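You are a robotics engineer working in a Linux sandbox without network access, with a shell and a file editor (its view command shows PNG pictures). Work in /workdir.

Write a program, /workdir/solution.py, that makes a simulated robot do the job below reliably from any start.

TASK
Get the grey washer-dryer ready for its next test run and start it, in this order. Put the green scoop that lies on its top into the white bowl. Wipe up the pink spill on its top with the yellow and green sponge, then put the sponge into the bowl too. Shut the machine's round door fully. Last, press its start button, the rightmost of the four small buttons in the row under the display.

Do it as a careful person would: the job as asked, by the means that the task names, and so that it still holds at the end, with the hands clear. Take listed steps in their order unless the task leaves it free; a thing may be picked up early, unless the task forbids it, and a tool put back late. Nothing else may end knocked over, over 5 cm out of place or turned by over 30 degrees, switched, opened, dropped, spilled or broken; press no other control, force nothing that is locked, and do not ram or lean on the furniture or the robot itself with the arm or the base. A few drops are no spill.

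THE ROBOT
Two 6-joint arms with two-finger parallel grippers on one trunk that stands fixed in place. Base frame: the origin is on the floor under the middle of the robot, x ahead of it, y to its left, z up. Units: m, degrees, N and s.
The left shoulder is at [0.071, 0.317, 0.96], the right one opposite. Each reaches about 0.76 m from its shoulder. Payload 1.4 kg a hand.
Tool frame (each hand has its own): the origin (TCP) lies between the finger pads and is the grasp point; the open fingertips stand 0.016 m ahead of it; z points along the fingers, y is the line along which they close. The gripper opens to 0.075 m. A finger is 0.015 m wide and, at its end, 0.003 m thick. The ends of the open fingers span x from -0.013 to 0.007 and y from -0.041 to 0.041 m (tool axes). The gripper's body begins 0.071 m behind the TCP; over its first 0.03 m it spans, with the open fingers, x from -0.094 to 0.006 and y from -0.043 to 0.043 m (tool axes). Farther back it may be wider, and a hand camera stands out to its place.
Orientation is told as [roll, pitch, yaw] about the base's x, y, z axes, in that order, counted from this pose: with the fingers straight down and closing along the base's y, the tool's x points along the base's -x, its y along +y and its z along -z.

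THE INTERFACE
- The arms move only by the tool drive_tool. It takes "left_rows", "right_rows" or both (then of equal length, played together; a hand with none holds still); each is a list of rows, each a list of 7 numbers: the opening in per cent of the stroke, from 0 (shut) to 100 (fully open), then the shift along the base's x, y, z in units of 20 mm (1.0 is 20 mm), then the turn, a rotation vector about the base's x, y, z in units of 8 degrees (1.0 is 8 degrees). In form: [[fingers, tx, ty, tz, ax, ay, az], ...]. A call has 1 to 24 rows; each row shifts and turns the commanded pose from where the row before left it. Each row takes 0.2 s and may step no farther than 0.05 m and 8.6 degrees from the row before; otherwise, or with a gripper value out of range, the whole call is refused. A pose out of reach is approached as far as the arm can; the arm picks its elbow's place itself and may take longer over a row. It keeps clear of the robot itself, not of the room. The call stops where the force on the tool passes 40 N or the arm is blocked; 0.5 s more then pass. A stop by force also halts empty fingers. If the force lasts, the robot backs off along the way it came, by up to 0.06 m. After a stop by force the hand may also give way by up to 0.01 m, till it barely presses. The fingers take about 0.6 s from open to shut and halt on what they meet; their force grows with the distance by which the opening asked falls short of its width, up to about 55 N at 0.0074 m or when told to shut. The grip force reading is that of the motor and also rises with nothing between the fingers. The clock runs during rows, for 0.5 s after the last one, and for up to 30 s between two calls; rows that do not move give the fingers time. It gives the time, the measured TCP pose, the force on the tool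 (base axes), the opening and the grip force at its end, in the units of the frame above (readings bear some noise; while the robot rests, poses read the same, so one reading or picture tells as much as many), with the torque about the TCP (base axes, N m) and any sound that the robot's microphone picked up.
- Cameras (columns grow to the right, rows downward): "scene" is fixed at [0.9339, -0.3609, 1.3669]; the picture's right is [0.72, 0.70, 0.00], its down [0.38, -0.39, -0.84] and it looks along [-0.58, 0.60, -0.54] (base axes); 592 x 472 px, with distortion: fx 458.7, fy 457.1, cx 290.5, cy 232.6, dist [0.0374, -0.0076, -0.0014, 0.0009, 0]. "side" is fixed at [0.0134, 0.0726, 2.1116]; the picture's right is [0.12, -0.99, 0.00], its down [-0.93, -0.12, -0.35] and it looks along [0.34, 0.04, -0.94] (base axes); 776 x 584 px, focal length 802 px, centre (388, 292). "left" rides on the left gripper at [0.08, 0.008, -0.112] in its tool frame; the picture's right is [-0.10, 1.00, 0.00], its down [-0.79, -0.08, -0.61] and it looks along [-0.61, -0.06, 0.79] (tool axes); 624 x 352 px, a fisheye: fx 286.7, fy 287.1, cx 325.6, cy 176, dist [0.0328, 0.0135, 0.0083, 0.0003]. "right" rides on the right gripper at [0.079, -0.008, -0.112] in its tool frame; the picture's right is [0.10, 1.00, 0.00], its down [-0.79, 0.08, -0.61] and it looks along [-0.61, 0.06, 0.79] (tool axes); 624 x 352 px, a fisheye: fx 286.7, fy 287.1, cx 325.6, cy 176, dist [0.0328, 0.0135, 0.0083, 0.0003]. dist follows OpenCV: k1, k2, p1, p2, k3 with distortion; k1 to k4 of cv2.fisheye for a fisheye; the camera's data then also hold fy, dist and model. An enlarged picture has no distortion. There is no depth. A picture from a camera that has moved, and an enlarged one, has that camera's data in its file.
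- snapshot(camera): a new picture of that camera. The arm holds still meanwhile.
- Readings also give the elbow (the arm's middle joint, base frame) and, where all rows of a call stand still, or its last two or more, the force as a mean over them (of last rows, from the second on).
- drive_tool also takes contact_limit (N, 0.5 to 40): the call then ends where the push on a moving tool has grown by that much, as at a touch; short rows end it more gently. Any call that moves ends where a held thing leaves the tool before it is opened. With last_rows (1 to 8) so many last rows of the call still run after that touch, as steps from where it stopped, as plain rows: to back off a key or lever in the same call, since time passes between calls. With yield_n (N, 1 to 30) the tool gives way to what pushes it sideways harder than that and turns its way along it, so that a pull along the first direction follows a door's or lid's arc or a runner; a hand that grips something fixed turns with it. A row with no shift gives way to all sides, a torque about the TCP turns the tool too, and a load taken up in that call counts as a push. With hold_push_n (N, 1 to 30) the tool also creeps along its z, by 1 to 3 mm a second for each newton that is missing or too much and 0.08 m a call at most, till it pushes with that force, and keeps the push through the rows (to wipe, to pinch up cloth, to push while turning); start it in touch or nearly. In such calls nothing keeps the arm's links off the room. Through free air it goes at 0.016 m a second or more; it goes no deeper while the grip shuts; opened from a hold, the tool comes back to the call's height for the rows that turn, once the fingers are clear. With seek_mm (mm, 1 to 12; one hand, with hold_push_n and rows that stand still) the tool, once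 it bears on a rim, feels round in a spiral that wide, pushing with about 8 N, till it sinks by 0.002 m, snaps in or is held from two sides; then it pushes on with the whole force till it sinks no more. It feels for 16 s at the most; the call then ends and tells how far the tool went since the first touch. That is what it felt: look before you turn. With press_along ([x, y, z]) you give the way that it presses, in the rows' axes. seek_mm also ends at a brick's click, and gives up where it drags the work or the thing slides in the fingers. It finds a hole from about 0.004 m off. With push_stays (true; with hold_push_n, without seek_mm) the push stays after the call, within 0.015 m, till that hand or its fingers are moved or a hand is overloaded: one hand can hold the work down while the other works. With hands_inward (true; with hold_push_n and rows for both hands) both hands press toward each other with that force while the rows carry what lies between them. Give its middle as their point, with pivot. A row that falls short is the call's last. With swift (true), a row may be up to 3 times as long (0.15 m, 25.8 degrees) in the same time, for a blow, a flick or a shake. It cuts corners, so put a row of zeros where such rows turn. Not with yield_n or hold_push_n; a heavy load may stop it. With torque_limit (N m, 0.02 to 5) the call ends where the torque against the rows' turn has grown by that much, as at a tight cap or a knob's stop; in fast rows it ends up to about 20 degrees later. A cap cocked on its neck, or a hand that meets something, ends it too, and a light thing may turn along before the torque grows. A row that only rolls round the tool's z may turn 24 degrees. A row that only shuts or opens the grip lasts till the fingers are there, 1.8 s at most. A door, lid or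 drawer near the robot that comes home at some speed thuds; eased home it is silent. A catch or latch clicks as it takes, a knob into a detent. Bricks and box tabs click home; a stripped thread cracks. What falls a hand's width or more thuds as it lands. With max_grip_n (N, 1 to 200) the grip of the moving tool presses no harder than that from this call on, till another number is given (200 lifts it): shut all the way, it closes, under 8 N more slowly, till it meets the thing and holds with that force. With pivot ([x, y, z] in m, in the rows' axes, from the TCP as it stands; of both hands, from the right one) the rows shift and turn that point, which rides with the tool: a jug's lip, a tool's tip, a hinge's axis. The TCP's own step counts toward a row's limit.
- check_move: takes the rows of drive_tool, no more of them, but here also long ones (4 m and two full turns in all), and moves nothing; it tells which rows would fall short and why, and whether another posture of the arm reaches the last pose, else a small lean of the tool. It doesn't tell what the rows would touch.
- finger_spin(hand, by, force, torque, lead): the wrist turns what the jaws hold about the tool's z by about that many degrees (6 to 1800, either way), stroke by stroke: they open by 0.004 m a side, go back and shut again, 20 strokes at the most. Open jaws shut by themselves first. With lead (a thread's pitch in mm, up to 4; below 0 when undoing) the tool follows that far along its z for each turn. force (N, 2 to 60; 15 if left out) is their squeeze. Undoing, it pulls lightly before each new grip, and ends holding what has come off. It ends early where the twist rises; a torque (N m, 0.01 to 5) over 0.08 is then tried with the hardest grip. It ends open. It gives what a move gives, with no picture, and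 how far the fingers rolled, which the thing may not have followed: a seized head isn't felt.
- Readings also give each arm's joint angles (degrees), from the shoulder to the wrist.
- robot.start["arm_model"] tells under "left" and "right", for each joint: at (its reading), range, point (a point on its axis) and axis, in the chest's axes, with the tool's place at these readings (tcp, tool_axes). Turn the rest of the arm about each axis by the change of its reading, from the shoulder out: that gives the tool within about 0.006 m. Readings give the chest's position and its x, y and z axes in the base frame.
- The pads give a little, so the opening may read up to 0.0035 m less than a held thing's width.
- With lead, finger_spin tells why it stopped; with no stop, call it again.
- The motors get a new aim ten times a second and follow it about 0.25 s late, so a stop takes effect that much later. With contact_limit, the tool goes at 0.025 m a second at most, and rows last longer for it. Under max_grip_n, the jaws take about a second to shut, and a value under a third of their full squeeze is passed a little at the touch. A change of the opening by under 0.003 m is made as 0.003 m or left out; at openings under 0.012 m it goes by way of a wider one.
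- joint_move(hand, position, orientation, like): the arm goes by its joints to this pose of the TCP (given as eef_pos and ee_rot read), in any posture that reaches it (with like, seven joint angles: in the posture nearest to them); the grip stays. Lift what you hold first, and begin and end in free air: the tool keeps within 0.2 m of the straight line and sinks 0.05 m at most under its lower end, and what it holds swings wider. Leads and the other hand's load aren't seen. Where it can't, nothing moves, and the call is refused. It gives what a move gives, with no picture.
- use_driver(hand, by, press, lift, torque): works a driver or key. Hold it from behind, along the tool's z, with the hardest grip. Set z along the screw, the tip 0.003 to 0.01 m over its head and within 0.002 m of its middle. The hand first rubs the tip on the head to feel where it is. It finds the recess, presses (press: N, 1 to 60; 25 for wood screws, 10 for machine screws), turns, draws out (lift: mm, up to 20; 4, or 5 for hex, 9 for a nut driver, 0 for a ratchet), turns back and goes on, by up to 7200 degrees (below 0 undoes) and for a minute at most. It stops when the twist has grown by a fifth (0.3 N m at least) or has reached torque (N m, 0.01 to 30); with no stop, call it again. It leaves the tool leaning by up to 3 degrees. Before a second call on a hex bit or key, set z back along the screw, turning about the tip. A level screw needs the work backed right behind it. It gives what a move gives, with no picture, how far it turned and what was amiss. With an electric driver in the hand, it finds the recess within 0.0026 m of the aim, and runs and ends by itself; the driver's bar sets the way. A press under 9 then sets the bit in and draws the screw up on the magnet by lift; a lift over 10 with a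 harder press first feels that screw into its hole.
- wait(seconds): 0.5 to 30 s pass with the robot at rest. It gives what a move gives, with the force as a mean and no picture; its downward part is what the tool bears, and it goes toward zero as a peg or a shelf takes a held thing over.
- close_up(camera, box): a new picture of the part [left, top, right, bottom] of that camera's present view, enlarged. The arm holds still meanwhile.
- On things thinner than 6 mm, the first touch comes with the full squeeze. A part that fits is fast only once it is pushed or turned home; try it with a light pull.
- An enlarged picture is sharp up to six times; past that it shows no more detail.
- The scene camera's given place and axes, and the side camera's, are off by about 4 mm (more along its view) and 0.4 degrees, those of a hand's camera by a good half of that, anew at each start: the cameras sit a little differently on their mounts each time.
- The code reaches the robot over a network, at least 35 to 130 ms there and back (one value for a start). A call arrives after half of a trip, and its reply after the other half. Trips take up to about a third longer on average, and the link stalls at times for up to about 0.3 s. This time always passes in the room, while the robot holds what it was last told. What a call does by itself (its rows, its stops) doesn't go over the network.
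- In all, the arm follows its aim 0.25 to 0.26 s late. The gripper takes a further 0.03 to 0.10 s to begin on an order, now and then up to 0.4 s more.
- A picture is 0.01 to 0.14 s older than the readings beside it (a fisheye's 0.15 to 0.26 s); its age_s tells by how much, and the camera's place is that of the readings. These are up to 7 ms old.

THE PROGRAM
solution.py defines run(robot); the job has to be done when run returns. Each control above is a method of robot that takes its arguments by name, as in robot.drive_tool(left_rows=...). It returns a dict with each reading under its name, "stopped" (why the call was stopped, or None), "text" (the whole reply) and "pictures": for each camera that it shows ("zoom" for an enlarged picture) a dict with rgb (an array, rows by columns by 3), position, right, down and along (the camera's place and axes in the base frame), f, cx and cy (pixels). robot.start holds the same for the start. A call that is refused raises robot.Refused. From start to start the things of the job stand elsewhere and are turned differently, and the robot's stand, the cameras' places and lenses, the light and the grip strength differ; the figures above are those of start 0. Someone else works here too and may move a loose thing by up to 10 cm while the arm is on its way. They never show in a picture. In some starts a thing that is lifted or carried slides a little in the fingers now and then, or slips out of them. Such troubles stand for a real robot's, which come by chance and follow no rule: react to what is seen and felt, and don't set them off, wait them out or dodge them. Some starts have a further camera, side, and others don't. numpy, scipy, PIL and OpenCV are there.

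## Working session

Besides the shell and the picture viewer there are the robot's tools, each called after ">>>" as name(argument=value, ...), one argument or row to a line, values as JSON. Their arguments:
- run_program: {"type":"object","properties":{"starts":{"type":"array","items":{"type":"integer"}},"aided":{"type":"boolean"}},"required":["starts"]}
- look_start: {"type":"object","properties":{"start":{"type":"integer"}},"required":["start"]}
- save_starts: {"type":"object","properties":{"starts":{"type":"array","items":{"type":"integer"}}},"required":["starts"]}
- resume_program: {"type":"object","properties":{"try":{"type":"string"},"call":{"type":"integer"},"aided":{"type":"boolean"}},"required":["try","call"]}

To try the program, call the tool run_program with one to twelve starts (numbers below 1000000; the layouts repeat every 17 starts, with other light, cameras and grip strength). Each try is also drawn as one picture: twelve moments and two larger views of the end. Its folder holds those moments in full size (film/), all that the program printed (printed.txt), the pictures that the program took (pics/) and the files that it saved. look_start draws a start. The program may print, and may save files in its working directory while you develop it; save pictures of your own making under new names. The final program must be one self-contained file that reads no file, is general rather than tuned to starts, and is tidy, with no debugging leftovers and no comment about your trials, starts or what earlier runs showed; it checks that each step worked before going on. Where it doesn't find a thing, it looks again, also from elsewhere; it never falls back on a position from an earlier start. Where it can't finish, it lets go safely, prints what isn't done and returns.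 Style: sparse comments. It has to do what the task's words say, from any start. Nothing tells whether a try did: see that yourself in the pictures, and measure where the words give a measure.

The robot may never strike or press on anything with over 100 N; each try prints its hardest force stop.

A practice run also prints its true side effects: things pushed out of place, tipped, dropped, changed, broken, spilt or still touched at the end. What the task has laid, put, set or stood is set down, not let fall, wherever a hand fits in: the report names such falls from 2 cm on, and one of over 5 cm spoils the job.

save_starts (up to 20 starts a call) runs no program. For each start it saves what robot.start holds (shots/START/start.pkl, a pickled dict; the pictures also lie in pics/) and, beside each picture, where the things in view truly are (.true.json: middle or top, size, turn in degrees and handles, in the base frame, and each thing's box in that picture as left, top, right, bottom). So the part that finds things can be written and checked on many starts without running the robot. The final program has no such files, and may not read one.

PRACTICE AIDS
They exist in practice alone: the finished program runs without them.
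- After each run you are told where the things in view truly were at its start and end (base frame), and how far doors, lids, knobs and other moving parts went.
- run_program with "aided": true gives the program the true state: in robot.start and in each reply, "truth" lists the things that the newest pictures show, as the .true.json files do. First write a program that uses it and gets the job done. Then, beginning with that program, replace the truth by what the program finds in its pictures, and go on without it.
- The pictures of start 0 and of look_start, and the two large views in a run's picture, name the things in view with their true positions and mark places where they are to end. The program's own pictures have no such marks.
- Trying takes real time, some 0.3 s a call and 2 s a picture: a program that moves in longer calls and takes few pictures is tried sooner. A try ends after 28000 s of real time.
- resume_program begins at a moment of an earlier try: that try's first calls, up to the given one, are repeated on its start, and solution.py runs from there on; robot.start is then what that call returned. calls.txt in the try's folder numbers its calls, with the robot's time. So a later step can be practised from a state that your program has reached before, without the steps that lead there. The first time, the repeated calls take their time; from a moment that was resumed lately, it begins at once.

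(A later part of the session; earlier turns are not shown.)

>>> run_program(
  starts=[408,409,410,412,413,417,418,419,420,424,426,435],
)

```text
start 408: the program ran to its end; ended at 272 s after 175 calls; force stops 0; side effects: none; picture: runs/041_start408/film.png
truly, at the start (base frame, m): powder scoop middle [0.651, 0.439, 0.866], turned -45.0 degrees; weighing bowl middle [0.626, 0.266, 0.902], turned -45.0 degrees; sponge middle [0.393, 0.457, 0.868]; grey washer-dryer door middle [0.338, 0.157, 0.552], turned to 25.0 degrees (shut 0.0, open 135.0); grey washer-dryer start button middle [0.44, 0.178, 0.784], slid to -0.0 (shut 0.0, open 0.002); grey washer-dryer power button middle [0.28, 0.338, 0.817], slid to -0.0 (shut 0.0, open 0.002); grey washer-dryer program dial middle [0.312, 0.292, 0.797], turned to 45.0 degrees (shut 0.0, open 315.0); grey washer-dryer delay button middle [0.367, 0.25, 0.784], slid to -0.0 (shut 0.0, open 0.002); grey washer-dryer drum light button middle [0.527, 0.091, 0.814], slid to -0.0 (shut 0.0, open 0.002); grey washer-dryer rinse plus button middle [0.392, 0.226, 0.784], slid to -0.0 (shut 0.0, open 0.002); masking tape strip middle [0.401, 0.219, 0.831], turned -45.0 degrees; grey washer-dryer spin dial middle [0.486, 0.121, 0.796], turned to 30.0 degrees (shut -90.0, open 90.0); slim washer temperature dial middle [-0.149, 0.81, 0.762], turned to 30.0 degrees (shut -90.0, open 90.0)
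truly, at the end (base frame, m): powder scoop middle [0.62, 0.267, 0.865], turned -40.0 degrees; weighing bowl middle [0.628, 0.267, 0.902], turned -45.0 degrees; sponge middle [0.642, 0.267, 0.888]; grey washer-dryer door middle [0.41, 0.21, 0.552], turned to -0.0 degrees (shut 0.0, open 135.0); grey washer-dryer start button middle [0.44, 0.178, 0.784], slid to -0.0 (shut 0.0, open 0.002); grey washer-dryer power button middle [0.28, 0.338, 0.817], slid to -0.0 (shut 0.0, open 0.002); grey washer-dryer program dial middle [0.312, 0.292, 0.797], turned to 45.0 degrees (shut 0.0, open 315.0); grey washer-dryer drum light button middle [0.527, 0.091, 0.814], slid to -0.0 (shut 0.0, open 0.002); grey washer-dryer delay button middle [0.367, 0.25, 0.784], slid to -0.0 (shut 0.0, open 0.002); grey washer-dryer spin dial middle [0.486, 0.121, 0.796], turned to 30.0 degrees (shut -90.0, open 90.0)
truly, parts that move: grey washer-dryer door turns from 0 (shut) to 135 (open) degrees: 25 at the start, -0 to 25 on the way, -0 at the end; grey washer-dryer start button slides from 0 (shut) to 2 (open) mm: -0 at the start, -0 to -0 on the way, -0 at the end; grey washer-dryer power button slides from 0 (shut) to 2 (open) mm: -0 at the start, -0 to -0 on the way, -0 at the end; grey washer-dryer program dial turns from 0 (shut) to 315 (open) degrees: 45 at the start, 45 to 45 on the way, 45 at the end; grey washer-dryer delay button slides from 0 (shut) to 2 (open) mm: -0 at the start, -0 to -0 on the way, -0 at the end; grey washer-dryer drum light button slides from 0 (shut) to 2 (open) mm: -0 at the start, -0 to -0 on the way, -0 at the end; grey washer-dryer rinse plus button slides from 0 (shut) to 2 (open) mm: -0 at the start, -0 to -0 on the way, -0 at the end; grey washer-dryer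 spin dial turns from -90 (shut) to 90 (open) degrees: 30 at the start, 30 to 30 on the way, 30 at the end

start 409: the program ran to its end; ended at 271 s after 174 calls; force stops 0; side effects: none; picture: runs/041_start409/film.png
truly, at the start (base frame, m): powder scoop middle [0.687, 0.474, 0.866], turned -45.0 degrees; weighing bowl middle [0.662, 0.301, 0.902], turned -45.0 degrees; sponge middle [0.429, 0.492, 0.868]; grey washer-dryer door middle [0.373, 0.192, 0.552], turned to 25.0 degrees (shut 0.0, open 135.0); grey washer-dryer start button middle [0.475, 0.213, 0.784], slid to -0.0 (shut 0.0, open 0.002); grey washer-dryer power button middle [0.315, 0.373, 0.817], slid to -0.0 (shut 0.0, open 0.002); grey washer-dryer program dial middle [0.347, 0.327, 0.797], turned to 45.0 degrees (shut 0.0, open 315.0); grey washer-dryer delay button middle [0.403, 0.285, 0.784], slid to -0.0 (shut 0.0, open 0.002); slim washer temperature dial middle [-0.113, 0.846, 0.762], turned to 30.0 degrees (shut -90.0, open 90.0); grey washer-dryer rinse plus button middle [0.427, 0.261, 0.784], slid to -0.0 (shut 0.0, open 0.002); masking tape strip middle [0.436, 0.254, 0.831], turned -45.0 degrees
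truly, at the end (base frame, m): powder scoop middle [0.674, 0.319, 0.865], turned -45.0 degrees; weighing bowl middle [0.662, 0.302, 0.902], turned -45.0 degrees; sponge middle [0.659, 0.29, 0.885]; grey washer-dryer door middle [0.445, 0.246, 0.552], turned to -0.0 degrees (shut 0.0, open 135.0); grey washer-dryer start button middle [0.475, 0.213, 0.784], slid to -0.0 (shut 0.0, open 0.002); grey washer-dryer power button middle [0.315, 0.373, 0.817], slid to -0.0 (shut 0.0, open 0.002); grey washer-dryer program dial middle [0.347, 0.327, 0.797], turned to 45.0 degrees (shut 0.0, open 315.0); grey washer-dryer delay button middle [0.403, 0.285, 0.784], slid to -0.0 (shut 0.0, open 0.002)
truly, parts that move: grey washer-dryer door turns from 0 (shut) to 135 (open) degrees: 25 at the start, -0 to 25 on the way, -0 at the end; grey washer-dryer start button slides from 0 (shut) to 2 (open) mm: -0 at the start, -0 to -0 on the way, -0 at the end; grey washer-dryer power button slides from 0 (shut) to 2 (open) mm: -0 at the start, -0 to -0 on the way, -0 at the end; grey washer-dryer program dial turns from 0 (shut) to 315 (open) degrees: 45 at the start, 45 to 45 on the way, 45 at the end; grey washer-dryer delay button slides from 0 (shut) to 2 (open) mm: -0 at the start, -0 to -0 on the way, -0 at the end; slim washer temperature dial turns from -90 (shut) to 90 (open) degrees: 30 at the start, 30 to 30 on the way, 30 at the end; grey washer-dryer rinse plus button slides from 0 (shut) to 2 (open) mm: -0 at the start, -0 to -0 on the way, -0 at the end; grey washer-dryer prewash button slides from 0 (shut) to 2 (open) mm: -0 at the start, -0 to -0 on the way, -0 at the end

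start 410: the program ran to its end; ended at 283 s after 175 calls; force stops 0; side effects: none; picture: runs/041_start410/film.png
truly, at the start (base frame, m): powder scoop middle [0.651, 0.51, 0.866], turned -45.0 degrees; weighing bowl middle [0.626, 0.337, 0.902], turned -45.0 degrees; sponge middle [0.39, 0.534, 0.868]; grey washer-dryer door middle [0.338, 0.228, 0.552], turned to 25.0 degrees (shut 0.0, open 135.0); grey washer-dryer start button middle [0.44, 0.249, 0.784], slid to -0.0 (shut 0.0, open 0.002); grey washer-dryer program dial middle [0.312, 0.363, 0.797], turned to 45.0 degrees (shut 0.0, open 315.0); grey washer-dryer delay button middle [0.367, 0.321, 0.784], slid to -0.0 (shut 0.0, open 0.002); grey washer-dryer rinse plus button middle [0.392, 0.297, 0.784], slid to -0.0 (shut 0.0, open 0.002); masking tape strip middle [0.401, 0.289, 0.831], turned -45.0 degrees; grey washer-dryer prewash button middle [0.416, 0.273, 0.784], slid to -0.0 (shut 0.0, open 0.002); slim washer temperature dial middle [-0.149, 0.881, 0.762], turned to 30.0 degrees (shut -90.0, open 90.0)
truly, at the end (base frame, m): powder scoop middle [0.618, 0.339, 0.865], turned 40.0 degrees; weighing bowl middle [0.627, 0.337, 0.902], turned -46.0 degrees; sponge middle [0.641, 0.339, 0.888]; grey washer-dryer door middle [0.41, 0.281, 0.552], turned to -0.0 degrees (shut 0.0, open 135.0); grey washer-dryer start button middle [0.44, 0.249, 0.784], slid to -0.0 (shut 0.0, open 0.002); grey washer-dryer power button middle [0.28, 0.408, 0.817], slid to -0.0 (shut 0.0, open 0.002); grey washer-dryer program dial middle [0.312, 0.363, 0.797], turned to 45.0 degrees (shut 0.0, open 315.0); grey washer-dryer delay button middle [0.367, 0.321, 0.784], slid to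 -0.0 (shut 0.0, open 0.002); masking tape strip middle [0.401, 0.289, 0.831], turned -45.0 degrees; grey washer-dryer rinse plus button middle [0.392, 0.297, 0.784], slid to -0.0 (shut 0.0, open 0.002)
truly, parts that move: grey washer-dryer door turns from 0 (shut) to 135 (open) degrees: 25 at the start, -0 to 25 on the way, -0 at the end; grey washer-dryer start button slides from 0 (shut) to 2 (open) mm: -0 at the start, -0 to -0 on the way, -0 at the end; grey washer-dryer program dial turns from 0 (shut) to 315 (open) degrees: 45 at the start, 45 to 45 on the way, 45 at the end; grey washer-dryer delay button slides from 0 (shut) to 2 (open) mm: -0 at the start, -0 to -0 on the way, -0 at the end; grey washer-dryer rinse plus button slides from 0 (shut) to 2 (open) mm: -0 at the start, -0 to -0 on the way, -0 at the end; grey washer-dryer prewash button slides from 0 (shut) to 2 (open) mm: -0 at the start, -0 to -0 on the way, -0 at the end; slim washer temperature dial turns from -90 (shut) to 90 (open) degrees: 30 at the start, 30 to 30 on the way, 30 at the end; grey washer-dryer power button slides from 0 (shut) to 2 (open) mm: -0 at the start, -0 to -0 on the way, -0 at the end

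start 412: the program ran to its end; ended at 294 s after 184 calls; force stops 0; side effects: none; picture: runs/041_start412/film.png
truly, at the start (base frame, m): powder scoop middle [0.651, 0.51, 0.866], turned -45.0 degrees; weighing bowl middle [0.626, 0.337, 0.902], turned -45.0 degrees; sponge middle [0.386, 0.563, 0.868]; grey washer-dryer door middle [0.338, 0.228, 0.552], turned to 25.0 degrees (shut 0.0, open 135.0); grey washer-dryer start button middle [0.44, 0.249, 0.784], slid to -0.0 (shut 0.0, open 0.002); grey washer-dryer program dial middle [0.312, 0.363, 0.797], turned to 45.0 degrees (shut 0.0, open 315.0); grey washer-dryer delay button middle [0.367, 0.321, 0.784], slid to -0.0 (shut 0.0, open 0.002); grey washer-dryer rinse plus button middle [0.392, 0.297, 0.784], slid to -0.0 (shut 0.0, open 0.002); masking tape strip middle [0.401, 0.289, 0.831], turned -45.0 degrees; grey washer-dryer prewash button middle [0.416, 0.273, 0.784], slid to -0.0 (shut 0.0, open 0.002); slim washer temperature dial middle [-0.149, 0.881, 0.762], turned to 30.0 degrees (shut -90.0, open 90.0)
truly, at the end (base frame, m): powder scoop middle [0.618, 0.337, 0.864], turned -6.0 degrees; weighing bowl middle [0.626, 0.337, 0.902], turned -45.0 degrees; sponge middle [0.64, 0.34, 0.888]; grey washer-dryer door middle [0.41, 0.281, 0.552], turned to -0.0 degrees (shut 0.0, open 135.0); grey washer-dryer start button middle [0.44, 0.249, 0.784], slid to -0.0 (shut 0.0, open 0.002); grey washer-dryer power button middle [0.28, 0.408, 0.817], slid to -0.0 (shut 0.0, open 0.002); grey washer-dryer program dial middle [0.312, 0.363, 0.797], turned to 45.0 degrees (shut 0.0, open 315.0); grey washer-dryer delay button middle [0.367, 0.321, 0.784], slid to -0.0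 (shut 0.0, open 0.002); masking tape strip middle [0.401, 0.289, 0.831], turned -45.0 degrees; grey washer-dryer rinse plus button middle [0.392, 0.297, 0.784], slid to -0.0 (shut 0.0, open 0.002)
truly, parts that move: grey washer-dryer door turns from 0 (shut) to 135 (open) degrees: 25 at the start, -0 to 25 on the way, -0 at the end; grey washer-dryer start button slides from 0 (shut) to 2 (open) mm: -0 at the start, -0 to -0 on the way, -0 at the end; grey washer-dryer program dial turns from 0 (shut) to 315 (open) degrees: 45 at the start, 45 to 45 on the way, 45 at the end; grey washer-dryer delay button slides from 0 (shut) to 2 (open) mm: -0 at the start, -0 to -0 on the way, -0 at the end; grey washer-dryer rinse plus button slides from 0 (shut) to 2 (open) mm: -0 at the start, -0 to -0 on the way, -0 at the end; grey washer-dryer prewash button slides from 0 (shut) to 2 (open) mm: -0 at the start, -0 to -0 on the way, -0 at the end; slim washer temperature dial turns from -90 (shut) to 90 (open) degrees: 30 at the start, 30 to 30 on the way, 30 at the end; grey washer-dryer power button slides from 0 (shut) to 2 (open) mm: -0 at the start, -0 to -0 on the way, -0 at the end

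start 413: the program ran to its end; ended at 279 s after 177 calls; force stops 0; side effects: sponge was dropped, not set down; sponge was let fall 6 cm into its place; picture: runs/041_start413/film.png
truly, at the start (base frame, m): powder scoop middle [0.581, 0.51, 0.866], turned -45.0 degrees; weighing bowl middle [0.556, 0.337, 0.902], turned -45.0 degrees; sponge middle [0.322, 0.528, 0.868]; grey washer-dryer door middle [0.267, 0.228, 0.552], turned to 25.0 degrees (shut 0.0, open 135.0); grey washer-dryer start button middle [0.369, 0.249, 0.784], slid to -0.0 (shut 0.0, open 0.002); grey washer-dryer power button middle [0.209, 0.408, 0.817], slid to -0.0 (shut 0.0, open 0.002); grey washer-dryer program dial middle [0.241, 0.363, 0.797], turned to 45.0 degrees (shut 0.0, open 315.0); grey washer-dryer delay button middle [0.297, 0.321, 0.784], slid to -0.0 (shut 0.0, open 0.002); grey washer-dryer rinse plus button middle [0.321, 0.297, 0.784], slid to -0.0 (shut 0.0, open 0.002); masking tape strip middle [0.33, 0.289, 0.831], turned -45.0 degrees; grey washer-dryer prewash button middle [0.345, 0.273, 0.784], slid to -0.0 (shut 0.0, open 0.002)
truly, at the end (base frame, m): powder scoop middle [0.548, 0.354, 0.864], turned 10.0 degrees; weighing bowl middle [0.556, 0.337, 0.902], turned -45.0 degrees; sponge middle [0.571, 0.306, 0.903]; grey washer-dryer door middle [0.339, 0.281, 0.552], turned to -0.0 degrees (shut 0.0, open 135.0); grey washer-dryer start button middle [0.369, 0.249, 0.784], slid to -0.0 (shut 0.0, open 0.002); grey washer-dryer power button middle [0.209, 0.408, 0.817], slid to -0.0 (shut 0.0, open 0.002); grey washer-dryer program dial middle [0.241, 0.363, 0.797], turned to 45.0 degrees (shut 0.0, open 315.0); grey washer-dryer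 delay button middle [0.297, 0.321, 0.784], slid to -0.0 (shut 0.0, open 0.002); masking tape strip middle [0.33, 0.289, 0.831], turned -45.0 degrees; grey washer-dryer rinse plus button middle [0.321, 0.297, 0.784], slid to -0.0 (shut 0.0, open 0.002); grey washer-dryer prewash button middle [0.345, 0.273, 0.784], slid to -0.0 (shut 0.0, open 0.002)
truly, parts that move: grey washer-dryer door turns from 0 (shut) to 135 (open) degrees: 25 at the start, -0 to 25 on the way, -0 at the end; grey washer-dryer start button slides from 0 (shut) to 2 (open) mm: -0 at the start, -0 to -0 on the way, -0 at the end; grey washer-dryer power button slides from 0 (shut) to 2 (open) mm: -0 at the start, -0 to -0 on the way, -0 at the end; grey washer-dryer program dial turns from 0 (shut) to 315 (open) degrees: 45 at the start, 45 to 45 on the way, 45 at the end; grey washer-dryer delay button slides from 0 (shut) to 2 (open) mm: -0 at the start, -0 to -0 on the way, -0 at the end; grey washer-dryer rinse plus button slides from 0 (shut) to 2 (open) mm: -0 at the start, -0 to -0 on the way, -0 at the end; grey washer-dryer prewash button slides from 0 (shut) to 2 (open) mm: -0 at the start, -0 to -0 on the way, -0 at the end; slim washer power button slides from 0 (shut) to 2 (open) mm: -0 at the start, -0 to -0 on the way, -0 at the end

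start 417: the program ran to its end; ended at 286 s after 185 calls; force stops 0; side effects: none; picture: runs/041_start417/film.png
truly, at the start (base frame, m): powder scoop middle [0.651, 0.51, 0.866], turned -45.0 degrees; weighing bowl middle [0.626, 0.337, 0.902], turned -45.0 degrees; sponge middle [0.39, 0.533, 0.868]; grey washer-dryer door middle [0.338, 0.228, 0.552], turned to 25.0 degrees (shut 0.0, open 135.0); grey washer-dryer start button middle [0.44, 0.249, 0.784], slid to -0.0 (shut 0.0, open 0.002); grey washer-dryer power button middle [0.28, 0.408, 0.817], slid to -0.0 (shut 0.0, open 0.002); grey washer-dryer program dial middle [0.312, 0.363, 0.797], turned to 45.0 degrees (shut 0.0, open 315.0); grey washer-dryer delay button middle [0.367, 0.321, 0.784], slid to -0.0 (shut 0.0, open 0.002); grey washer-dryer rinse plus button middle [0.392, 0.297, 0.784], slid to -0.0 (shut 0.0, open 0.002); masking tape strip middle [0.401, 0.289, 0.831], turned -45.0 degrees; slim washer temperature dial middle [-0.149, 0.881, 0.762], turned to 30.0 degrees (shut -90.0, open 90.0); grey washer-dryer prewash button middle [0.416, 0.273, 0.784], slid to -0.0 (shut 0.0, open 0.002)
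truly, at the end (base frame, m): powder scoop middle [0.618, 0.342, 0.864], turned 20.0 degrees; weighing bowl middle [0.628, 0.337, 0.902], turned -46.0 degrees; sponge middle [0.641, 0.337, 0.888]; grey washer-dryer door middle [0.41, 0.281, 0.552], turned to -0.0 degrees (shut 0.0, open 135.0); grey washer-dryer start button middle [0.44, 0.249, 0.784], slid to -0.0 (shut 0.0, open 0.002); grey washer-dryer power button middle [0.28, 0.408, 0.817], slid to -0.0 (shut 0.0, open 0.002); grey washer-dryer program dial middle [0.312, 0.363, 0.797], turned to 45.0 degrees (shut 0.0, open 315.0); grey washer-dryer delay button middle [0.367, 0.321, 0.784], slid to -0.0 (shut 0.0, open 0.002); masking tape strip middle [0.401, 0.289, 0.831], turned -45.0 degrees; grey washer-dryer rinse plus button middle [0.392, 0.297, 0.784], slid to -0.0 (shut 0.0, open 0.002)
truly, parts that move: grey washer-dryer door turns from 0 (shut) to 135 (open) degrees: 25 at the start, -0 to 25 on the way, -0 at the end; grey washer-dryer start button slides from 0 (shut) to 2 (open) mm: -0 at the start, -0 to -0 on the way, -0 at the end; grey washer-dryer power button slides from 0 (shut) to 2 (open) mm: -0 at the start, -0 to -0 on the way, -0 at the end; grey washer-dryer program dial turns from 0 (shut) to 315 (open) degrees: 45 at the start, 45 to 45 on the way, 45 at the end; grey washer-dryer delay button slides from 0 (shut) to 2 (open) mm: -0 at the start, -0 to -0 on the way, -0 at the end; grey washer-dryer rinse plus button slides from 0 (shut) to 2 (open) mm: -0 at the start, -0 to -0 on the way, -0 at the end; slim washer temperature dial turns from -90 (shut) to 90 (open) degrees: 30 at the start, 30 to 30 on the way, 30 at the end; grey washer-dryer prewash button slides from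 0 (shut) to 2 (open) mm: -0 at the start, -0 to -0 on the way, -0 at the end

start 418: the program ran to its end; ended at 271 s after 182 calls; force stops 0; side effects: none; picture: runs/041_start418/film.png
truly, at the start (base frame, m): powder scoop middle [0.687, 0.474, 0.866], turned -45.0 degrees; weighing bowl middle [0.662, 0.301, 0.902], turned -45.0 degrees; sponge middle [0.429, 0.492, 0.868]; grey washer-dryer door middle [0.373, 0.192, 0.552], turned to 25.0 degrees (shut 0.0, open 135.0); grey washer-dryer start button middle [0.475, 0.213, 0.784], slid to -0.0 (shut 0.0, open 0.002); slim washer power button middle [-0.002, 0.746, 0.801], slid to -0.0 (shut 0.0, open 0.002); slim washer prewash button middle [-0.026, 0.77, 0.799], slid to -0.0 (shut 0.0, open 0.002); grey washer-dryer program dial middle [0.347, 0.327, 0.797], turned to 45.0 degrees (shut 0.0, open 315.0); slim washer no spin button middle [-0.026, 0.77, 0.758], slid to -0.0 (shut 0.0, open 0.002); grey washer-dryer delay button middle [0.403, 0.285, 0.784], slid to -0.0 (shut 0.0, open 0.002); grey washer-dryer rinse plus button middle [0.427, 0.261, 0.784], slid to -0.0 (shut 0.0, open 0.002); masking tape strip middle [0.436, 0.254, 0.831], turned -45.0 degrees; slim washer temperature dial middle [-0.113, 0.846, 0.762], turned to 30.0 degrees (shut -90.0, open 90.0); grey washer-dryer prewash button middle [0.451, 0.237, 0.784], slid to -0.0 (shut 0.0, open 0.002)
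truly, at the end (base frame, m): powder scoop middle [0.671, 0.307, 0.864], turned -88.0 degrees; weighing bowl middle [0.662, 0.301, 0.902], turned -45.0 degrees; sponge middle [0.671, 0.301, 0.893]; grey washer-dryer door middle [0.445, 0.246, 0.552], turned to -0.0 degrees (shut 0.0, open 135.0); grey washer-dryer start button middle [0.475, 0.213, 0.784], slid to -0.0 (shut 0.0, open 0.002); grey washer-dryer power button middle [0.315, 0.373, 0.817], slid to -0.0 (shut 0.0, open 0.002); slim washer power button middle [-0.002, 0.746, 0.801], slid to -0.0 (shut 0.0, open 0.002); slim washer prewash button middle [-0.026, 0.77, 0.799], slid to -0.0 (shut 0.0, open 0.002); grey washer-dryer program dial middle [0.347, 0.327, 0.797], turned to 45.0 degrees (shut 0.0, open 315.0); slim washer no spin button middle [-0.026, 0.77, 0.758], slid to -0.0 (shut 0.0, open 0.002); grey washer-dryer delay button middle [0.403, 0.285, 0.784], slid to -0.0 (shut 0.0, open 0.002)
truly, parts that move: grey washer-dryer door turns from 0 (shut) to 135 (open) degrees: 25 at the start, -0 to 25 on the way, -0 at the end; grey washer-dryer start button slides from 0 (shut) to 2 (open) mm: -0 at the start, -0 to -0 on the way, -0 at the end; slim washer power button slides from 0 (shut) to 2 (open) mm: -0 at the start, -0 to -0 on the way, -0 at the end; slim washer prewash button slides from 0 (shut) to 2 (open) mm: -0 at the start, -0 to -0 on the way, -0 at the end; grey washer-dryer program dial turns from 0 (shut) to 315 (open) degrees: 45 at the start, 45 to 45 on the way, 45 at the end; slim washer no spin button slides from 0 (shut) to 2 (open) mm: -0 at the start, -0 to -0 on the way, -0 at the end; grey washer-dryer delay button slides from 0 (shut) to 2 (open) mm: -0 at the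 start, -0 to -0 on the way, -0 at the end; grey washer-dryer rinse plus button slides from 0 (shut) to 2 (open) mm: -0 at the start, -0 to -0 on the way, -0 at the end

start 419: the program ran to its end; ended at 277 s after 182 calls; force stops 0; side effects: none; picture: runs/041_start419/film.png
truly, at the start (base frame, m): powder scoop middle [0.651, 0.51, 0.866], turned -45.0 degrees; weighing bowl middle [0.626, 0.337, 0.902], turned -45.0 degrees; sponge middle [0.393, 0.528, 0.868]; grey washer-dryer door middle [0.338, 0.228, 0.552], turned to 25.0 degrees (shut 0.0, open 135.0); grey washer-dryer start button middle [0.44, 0.249, 0.784], slid to -0.0 (shut 0.0, open 0.002); grey washer-dryer program dial middle [0.312, 0.363, 0.797], turned to 45.0 degrees (shut 0.0, open 315.0); grey washer-dryer delay button middle [0.367, 0.321, 0.784], slid to -0.0 (shut 0.0, open 0.002); grey washer-dryer rinse plus button middle [0.392, 0.297, 0.784], slid to -0.0 (shut 0.0, open 0.002); masking tape strip middle [0.401, 0.289, 0.831], turned -45.0 degrees; grey washer-dryer prewash button middle [0.416, 0.273, 0.784], slid to -0.0 (shut 0.0, open 0.002)
truly, at the end (base frame, m): powder scoop middle [0.629, 0.348, 0.864], turned -38.0 degrees; weighing bowl middle [0.628, 0.336, 0.902], turned -44.0 degrees; sponge middle [0.64, 0.339, 0.891]; grey washer-dryer door middle [0.41, 0.281, 0.552], turned to -0.0 degrees (shut 0.0, open 135.0); grey washer-dryer start button middle [0.44, 0.249, 0.784], slid to -0.0 (shut 0.0, open 0.002); grey washer-dryer power button middle [0.28, 0.408, 0.817], slid to -0.0 (shut 0.0, open 0.002); grey washer-dryer program dial middle [0.312, 0.363, 0.797], turned to 45.0 degrees (shut 0.0, open 315.0); grey washer-dryer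 delay button middle [0.367, 0.321, 0.784], slid to -0.0 (shut 0.0, open 0.002); masking tape strip middle [0.401, 0.289, 0.831], turned -45.0 degrees; grey washer-dryer rinse plus button middle [0.392, 0.297, 0.784], slid to -0.0 (shut 0.0, open 0.002)
truly, parts that move: grey washer-dryer door turns from 0 (shut) to 135 (open) degrees: 25 at the start, -0 to 25 on the way, -0 at the end; grey washer-dryer start button slides from 0 (shut) to 2 (open) mm: -0 at the start, -0 to -0 on the way, -0 at the end; grey washer-dryer program dial turns from 0 (shut) to 315 (open) degrees: 45 at the start, 45 to 45 on the way, 45 at the end; grey washer-dryer delay button slides from 0 (shut) to 2 (open) mm: -0 at the start, -0 to -0 on the way, -0 at the end; grey washer-dryer rinse plus button slides from 0 (shut) to 2 (open) mm: -0 at the start, -0 to -0 on the way, -0 at the end; grey washer-dryer prewash button slides from 0 (shut) to 2 (open) mm: -0 at the start, -0 to -0 on the way, -0 at the end; grey washer-dryer power button slides from 0 (shut) to 2 (open) mm: -0 at the start, -0 to -0 on the way, -0 at the end; slim washer power button slides from 0 (shut) to 2 (open) mm: -0 at the start, -0 to -0 on the way, -0 at the end

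start 420: the program ran to its end; ended at 281 s after 180 calls; force stops 0; side effects: none; picture: runs/041_start420/film.png
truly, at the start (base frame, m): powder scoop middle [0.581, 0.51, 0.866], turned -45.0 degrees; weighing bowl middle [0.556, 0.337, 0.902], turned -45.0 degrees; sponge middle [0.322, 0.528, 0.868]; grey washer-dryer door middle [0.267, 0.228, 0.552], turned to 25.0 degrees (shut 0.0, open 135.0); grey washer-dryer start button middle [0.369, 0.249, 0.784], slid to -0.0 (shut 0.0, open 0.002); grey washer-dryer power button middle [0.209, 0.408, 0.817], slid to -0.0 (shut 0.0, open 0.002); grey washer-dryer program dial middle [0.241, 0.363, 0.797], turned to 45.0 degrees (shut 0.0, open 315.0); grey washer-dryer delay button middle [0.297, 0.321, 0.784], slid to -0.0 (shut 0.0, open 0.002); grey washer-dryer rinse plus button middle [0.321, 0.297, 0.784], slid to -0.0 (shut 0.0, open 0.002); masking tape strip middle [0.33, 0.289, 0.831], turned -45.0 degrees; grey washer-dryer prewash button middle [0.345, 0.273, 0.784], slid to -0.0 (shut 0.0, open 0.002)
truly, at the end (base frame, m): powder scoop middle [0.551, 0.333, 0.864], turned 20.0 degrees; weighing bowl middle [0.556, 0.337, 0.902], turned -45.0 degrees; sponge middle [0.567, 0.342, 0.889]; grey washer-dryer door middle [0.339, 0.281, 0.552], turned to -0.0 degrees (shut 0.0, open 135.0); grey washer-dryer start button middle [0.369, 0.249, 0.784], slid to -0.0 (shut 0.0, open 0.002); grey washer-dryer power button middle [0.209, 0.408, 0.817], slid to -0.0 (shut 0.0, open 0.002); grey washer-dryer program dial middle [0.241, 0.363, 0.797], turned to 45.0 degrees (shut 0.0, open 315.0); grey washer-dryer delay button middle [0.297, 0.321, 0.784], slid to -0.0 (shut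 0.0, open 0.002); masking tape strip middle [0.33, 0.289, 0.831], turned -45.0 degrees; grey washer-dryer rinse plus button middle [0.321, 0.297, 0.784], slid to -0.0 (shut 0.0, open 0.002); grey washer-dryer prewash button middle [0.345, 0.273, 0.784], slid to -0.0 (shut 0.0, open 0.002)
truly, parts that move: grey washer-dryer door turns from 0 (shut) to 135 (open) degrees: 25 at the start, -0 to 25 on the way, -0 at the end; grey washer-dryer start button slides from 0 (shut) to 2 (open) mm: -0 at the start, -0 to -0 on the way, -0 at the end; grey washer-dryer power button slides from 0 (shut) to 2 (open) mm: -0 at the start, -0 to -0 on the way, -0 at the end; grey washer-dryer program dial turns from 0 (shut) to 315 (open) degrees: 45 at the start, 45 to 45 on the way, 45 at the end; grey washer-dryer delay button slides from 0 (shut) to 2 (open) mm: -0 at the start, -0 to -0 on the way, -0 at the end; grey washer-dryer rinse plus button slides from 0 (shut) to 2 (open) mm: -0 at the start, -0 to -0 on the way, -0 at the end; grey washer-dryer prewash button slides from 0 (shut) to 2 (open) mm: -0 at the start, -0 to -0 on the way, -0 at the end; slim washer power button slides from 0 (shut) to 2 (open) mm: -0 at the start, -0 to -0 on the way, -0 at the end

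start 424: the program ran to its end; ended at 278 s after 173 calls; force stops 0; side effects: none; picture: runs/041_start424/film.png
truly, at the start (base frame, m): powder scoop middle [0.581, 0.51, 0.866], turned -45.0 degrees; weighing bowl middle [0.556, 0.337, 0.902], turned -45.0 degrees; sponge middle [0.322, 0.528, 0.868]; grey washer-dryer door middle [0.267, 0.228, 0.552], turned to 25.0 degrees (shut 0.0, open 135.0); grey washer-dryer program dial middle [0.241, 0.363, 0.797], turned to 45.0 degrees (shut 0.0, open 315.0); masking tape strip middle [0.33, 0.289, 0.831], turned -45.0 degrees
truly, at the end (base frame, m): powder scoop middle [0.552, 0.342, 0.864], turned 9.0 degrees; weighing bowl middle [0.556, 0.337, 0.902], turned -45.0 degrees; sponge middle [0.567, 0.341, 0.891]; grey washer-dryer door middle [0.339, 0.281, 0.552], turned to -0.0 degrees (shut 0.0, open 135.0); grey washer-dryer program dial middle [0.241, 0.363, 0.797], turned to 45.0 degrees (shut 0.0, open 315.0); masking tape strip middle [0.33, 0.289, 0.831], turned -45.0 degrees
truly, parts that move: grey washer-dryer door turns from 0 (shut) to 135 (open) degrees: 25 at the start, -0 to 25 on the way, -0 at the end; grey washer-dryer program dial turns from 0 (shut) to 315 (open) degrees: 45 at the start, 45 to 45 on the way, 45 at the end; grey washer-dryer start button slides from 0 (shut) to 2 (open) mm: -0 at the start, -0 to -0 on the way, -0 at the end; grey washer-dryer power button slides from 0 (shut) to 2 (open) mm: -0 at the start, -0 to -0 on the way, -0 at the end; grey washer-dryer delay button slides from 0 (shut) to 2 (open) mm: -0 at the start, -0 to -0 on the way, -0 at the end; grey washer-dryer rinse plus button slides from 0 (shut) to 2 (open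) mm: -0 at the start, -0 to -0 on the way, -0 at the end; slim washer power button slides from 0 (shut) to 2 (open) mm: -0 at the start, -0 to -0 on the way, -0 at the end; grey washer-dryer prewash button slides from 0 (shut) to 2 (open) mm: -0 at the start, -0 to -0 on the way, -0 at the end

start 426: the program ran to its end; ended at 289 s after 179 calls; force stops 0; side effects: sponge was dropped, not set down; sponge was let fall 11 cm into its place; picture: runs/041_start426/film.png
truly, at the start (base frame, m): powder scoop middle [0.687, 0.474, 0.866], turned -45.0 degrees; weighing bowl middle [0.662, 0.301, 0.902], turned -45.0 degrees; sponge middle [0.429, 0.492, 0.868]; grey washer-dryer door middle [0.373, 0.192, 0.552], turned to 25.0 degrees (shut 0.0, open 135.0); grey washer-dryer start button middle [0.475, 0.213, 0.784], slid to -0.0 (shut 0.0, open 0.002); grey washer-dryer power button middle [0.315, 0.373, 0.817], slid to -0.0 (shut 0.0, open 0.002); grey washer-dryer program dial middle [0.347, 0.327, 0.797], turned to 45.0 degrees (shut 0.0, open 315.0); grey washer-dryer delay button middle [0.403, 0.285, 0.784], slid to -0.0 (shut 0.0, open 0.002); slim washer temperature dial middle [-0.113, 0.846, 0.762], turned to 30.0 degrees (shut -90.0, open 90.0); grey washer-dryer rinse plus button middle [0.427, 0.261, 0.784], slid to -0.0 (shut 0.0, open 0.002); masking tape strip middle [0.436, 0.254, 0.831], turned -45.0 degrees
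truly, at the end (base frame, m): powder scoop middle [0.66, 0.282, 0.865], turned 10.0 degrees; weighing bowl middle [0.662, 0.301, 0.902], turned -45.0 degrees; sponge middle [0.677, 0.305, 0.886]; grey washer-dryer door middle [0.445, 0.246, 0.552], turned to -0.0 degrees (shut 0.0, open 135.0); grey washer-dryer start button middle [0.475, 0.213, 0.784], slid to -0.0 (shut 0.0, open 0.002); grey washer-dryer power button middle [0.315, 0.373, 0.817], slid to -0.0 (shut 0.0, open 0.002); grey washer-dryer program dial middle [0.347, 0.327, 0.797], turned to 45.0 degrees (shut 0.0, open 315.0); grey washer-dryer delay button middle [0.403, 0.285, 0.784], slid to -0.0 (shut 0.0, open 0.002)
truly, parts that move: grey washer-dryer door turns from 0 (shut) to 135 (open) degrees: 25 at the start, -0 to 25 on the way, -0 at the end; grey washer-dryer start button slides from 0 (shut) to 2 (open) mm: -0 at the start, -0 to -0 on the way, -0 at the end; grey washer-dryer power button slides from 0 (shut) to 2 (open) mm: -0 at the start, -0 to -0 on the way, -0 at the end; grey washer-dryer program dial turns from 0 (shut) to 315 (open) degrees: 45 at the start, 45 to 45 on the way, 45 at the end; grey washer-dryer delay button slides from 0 (shut) to 2 (open) mm: -0 at the start, -0 to -0 on the way, -0 at the end; slim washer temperature dial turns from -90 (shut) to 90 (open) degrees: 30 at the start, 30 to 30 on the way, 30 at the end; grey washer-dryer rinse plus button slides from 0 (shut) to 2 (open) mm: -0 at the start, -0 to -0 on the way, -0 at the end; slim washer power button slides from 0 (shut) to 2 (open) mm: -0 at the start, -0 to -0 on the way, -0 at the end

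start 435: the program ran to its end; ended at 293 s after 183 calls; force stops 0; side effects: none; picture: runs/041_start435/film.png
truly, at the start (base frame, m): powder scoop middle [0.687, 0.474, 0.866], turned -45.0 degrees; weighing bowl middle [0.662, 0.301, 0.902], turned -45.0 degrees; sponge middle [0.428, 0.493, 0.868]; grey washer-dryer door middle [0.373, 0.192, 0.552], turned to 25.0 degrees (shut 0.0, open 135.0); grey washer-dryer start button middle [0.475, 0.213, 0.784], slid to -0.0 (shut 0.0, open 0.002); grey washer-dryer power button middle [0.315, 0.373, 0.817], slid to -0.0 (shut 0.0, open 0.002); grey washer-dryer program dial middle [0.347, 0.327, 0.797], turned to 45.0 degrees (shut 0.0, open 315.0); grey washer-dryer delay button middle [0.403, 0.285, 0.784], slid to -0.0 (shut 0.0, open 0.002); grey washer-dryer rinse plus button middle [0.427, 0.261, 0.784], slid to -0.0 (shut 0.0, open 0.002); masking tape strip middle [0.436, 0.254, 0.831], turned -45.0 degrees; slim washer temperature dial middle [-0.113, 0.846, 0.762], turned to 30.0 degrees (shut -90.0, open 90.0); grey washer-dryer prewash button middle [0.451, 0.237, 0.784], slid to -0.0 (shut 0.0, open 0.002)
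truly, at the end (base frame, m): powder scoop middle [0.655, 0.303, 0.864], turned -20.0 degrees; weighing bowl middle [0.662, 0.301, 0.902], turned -45.0 degrees; sponge middle [0.674, 0.299, 0.889]; grey washer-dryer door middle [0.445, 0.246, 0.552], turned to -0.0 degrees (shut 0.0, open 135.0); grey washer-dryer start button middle [0.475, 0.213, 0.784], slid to -0.0 (shut 0.0, open 0.002); grey washer-dryer power button middle [0.315, 0.373, 0.817], slid to -0.0 (shut 0.0, open 0.002); grey washer-dryer program dial middle [0.347, 0.327, 0.797], turned to 45.0 degrees (shut 0.0, open 315.0); grey washer-dryer delay button middle [0.403, 0.285, 0.784], slid to -0.0 (shut 0.0, open 0.002)
truly, parts that move: grey washer-dryer door turns from 0 (shut) to 135 (open) degrees: 25 at the start, -0 to 25 on the way, -0 at the end; grey washer-dryer start button slides from 0 (shut) to 2 (open) mm: -0 at the start, -0 to -0 on the way, -0 at the end; grey washer-dryer power button slides from 0 (shut) to 2 (open) mm: -0 at the start, -0 to -0 on the way, -0 at the end; grey washer-dryer program dial turns from 0 (shut) to 315 (open) degrees: 45 at the start, 45 to 45 on the way, 45 at the end; grey washer-dryer delay button slides from 0 (shut) to 2 (open) mm: -0 at the start, -0 to -0 on the way, -0 at the end; grey washer-dryer rinse plus button slides from 0 (shut) to 2 (open) mm: -0 at the start, -0 to -0 on the way, -0 at the end; slim washer temperature dial turns from -90 (shut) to 90 (open) degrees: 30 at the start, 30 to 30 on the way, 30 at the end; grey washer-dryer prewash button slides from 0 (shut) to 2 (open) mm: -0 at the start, -0 to -0 on the way, -0 at the end
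```

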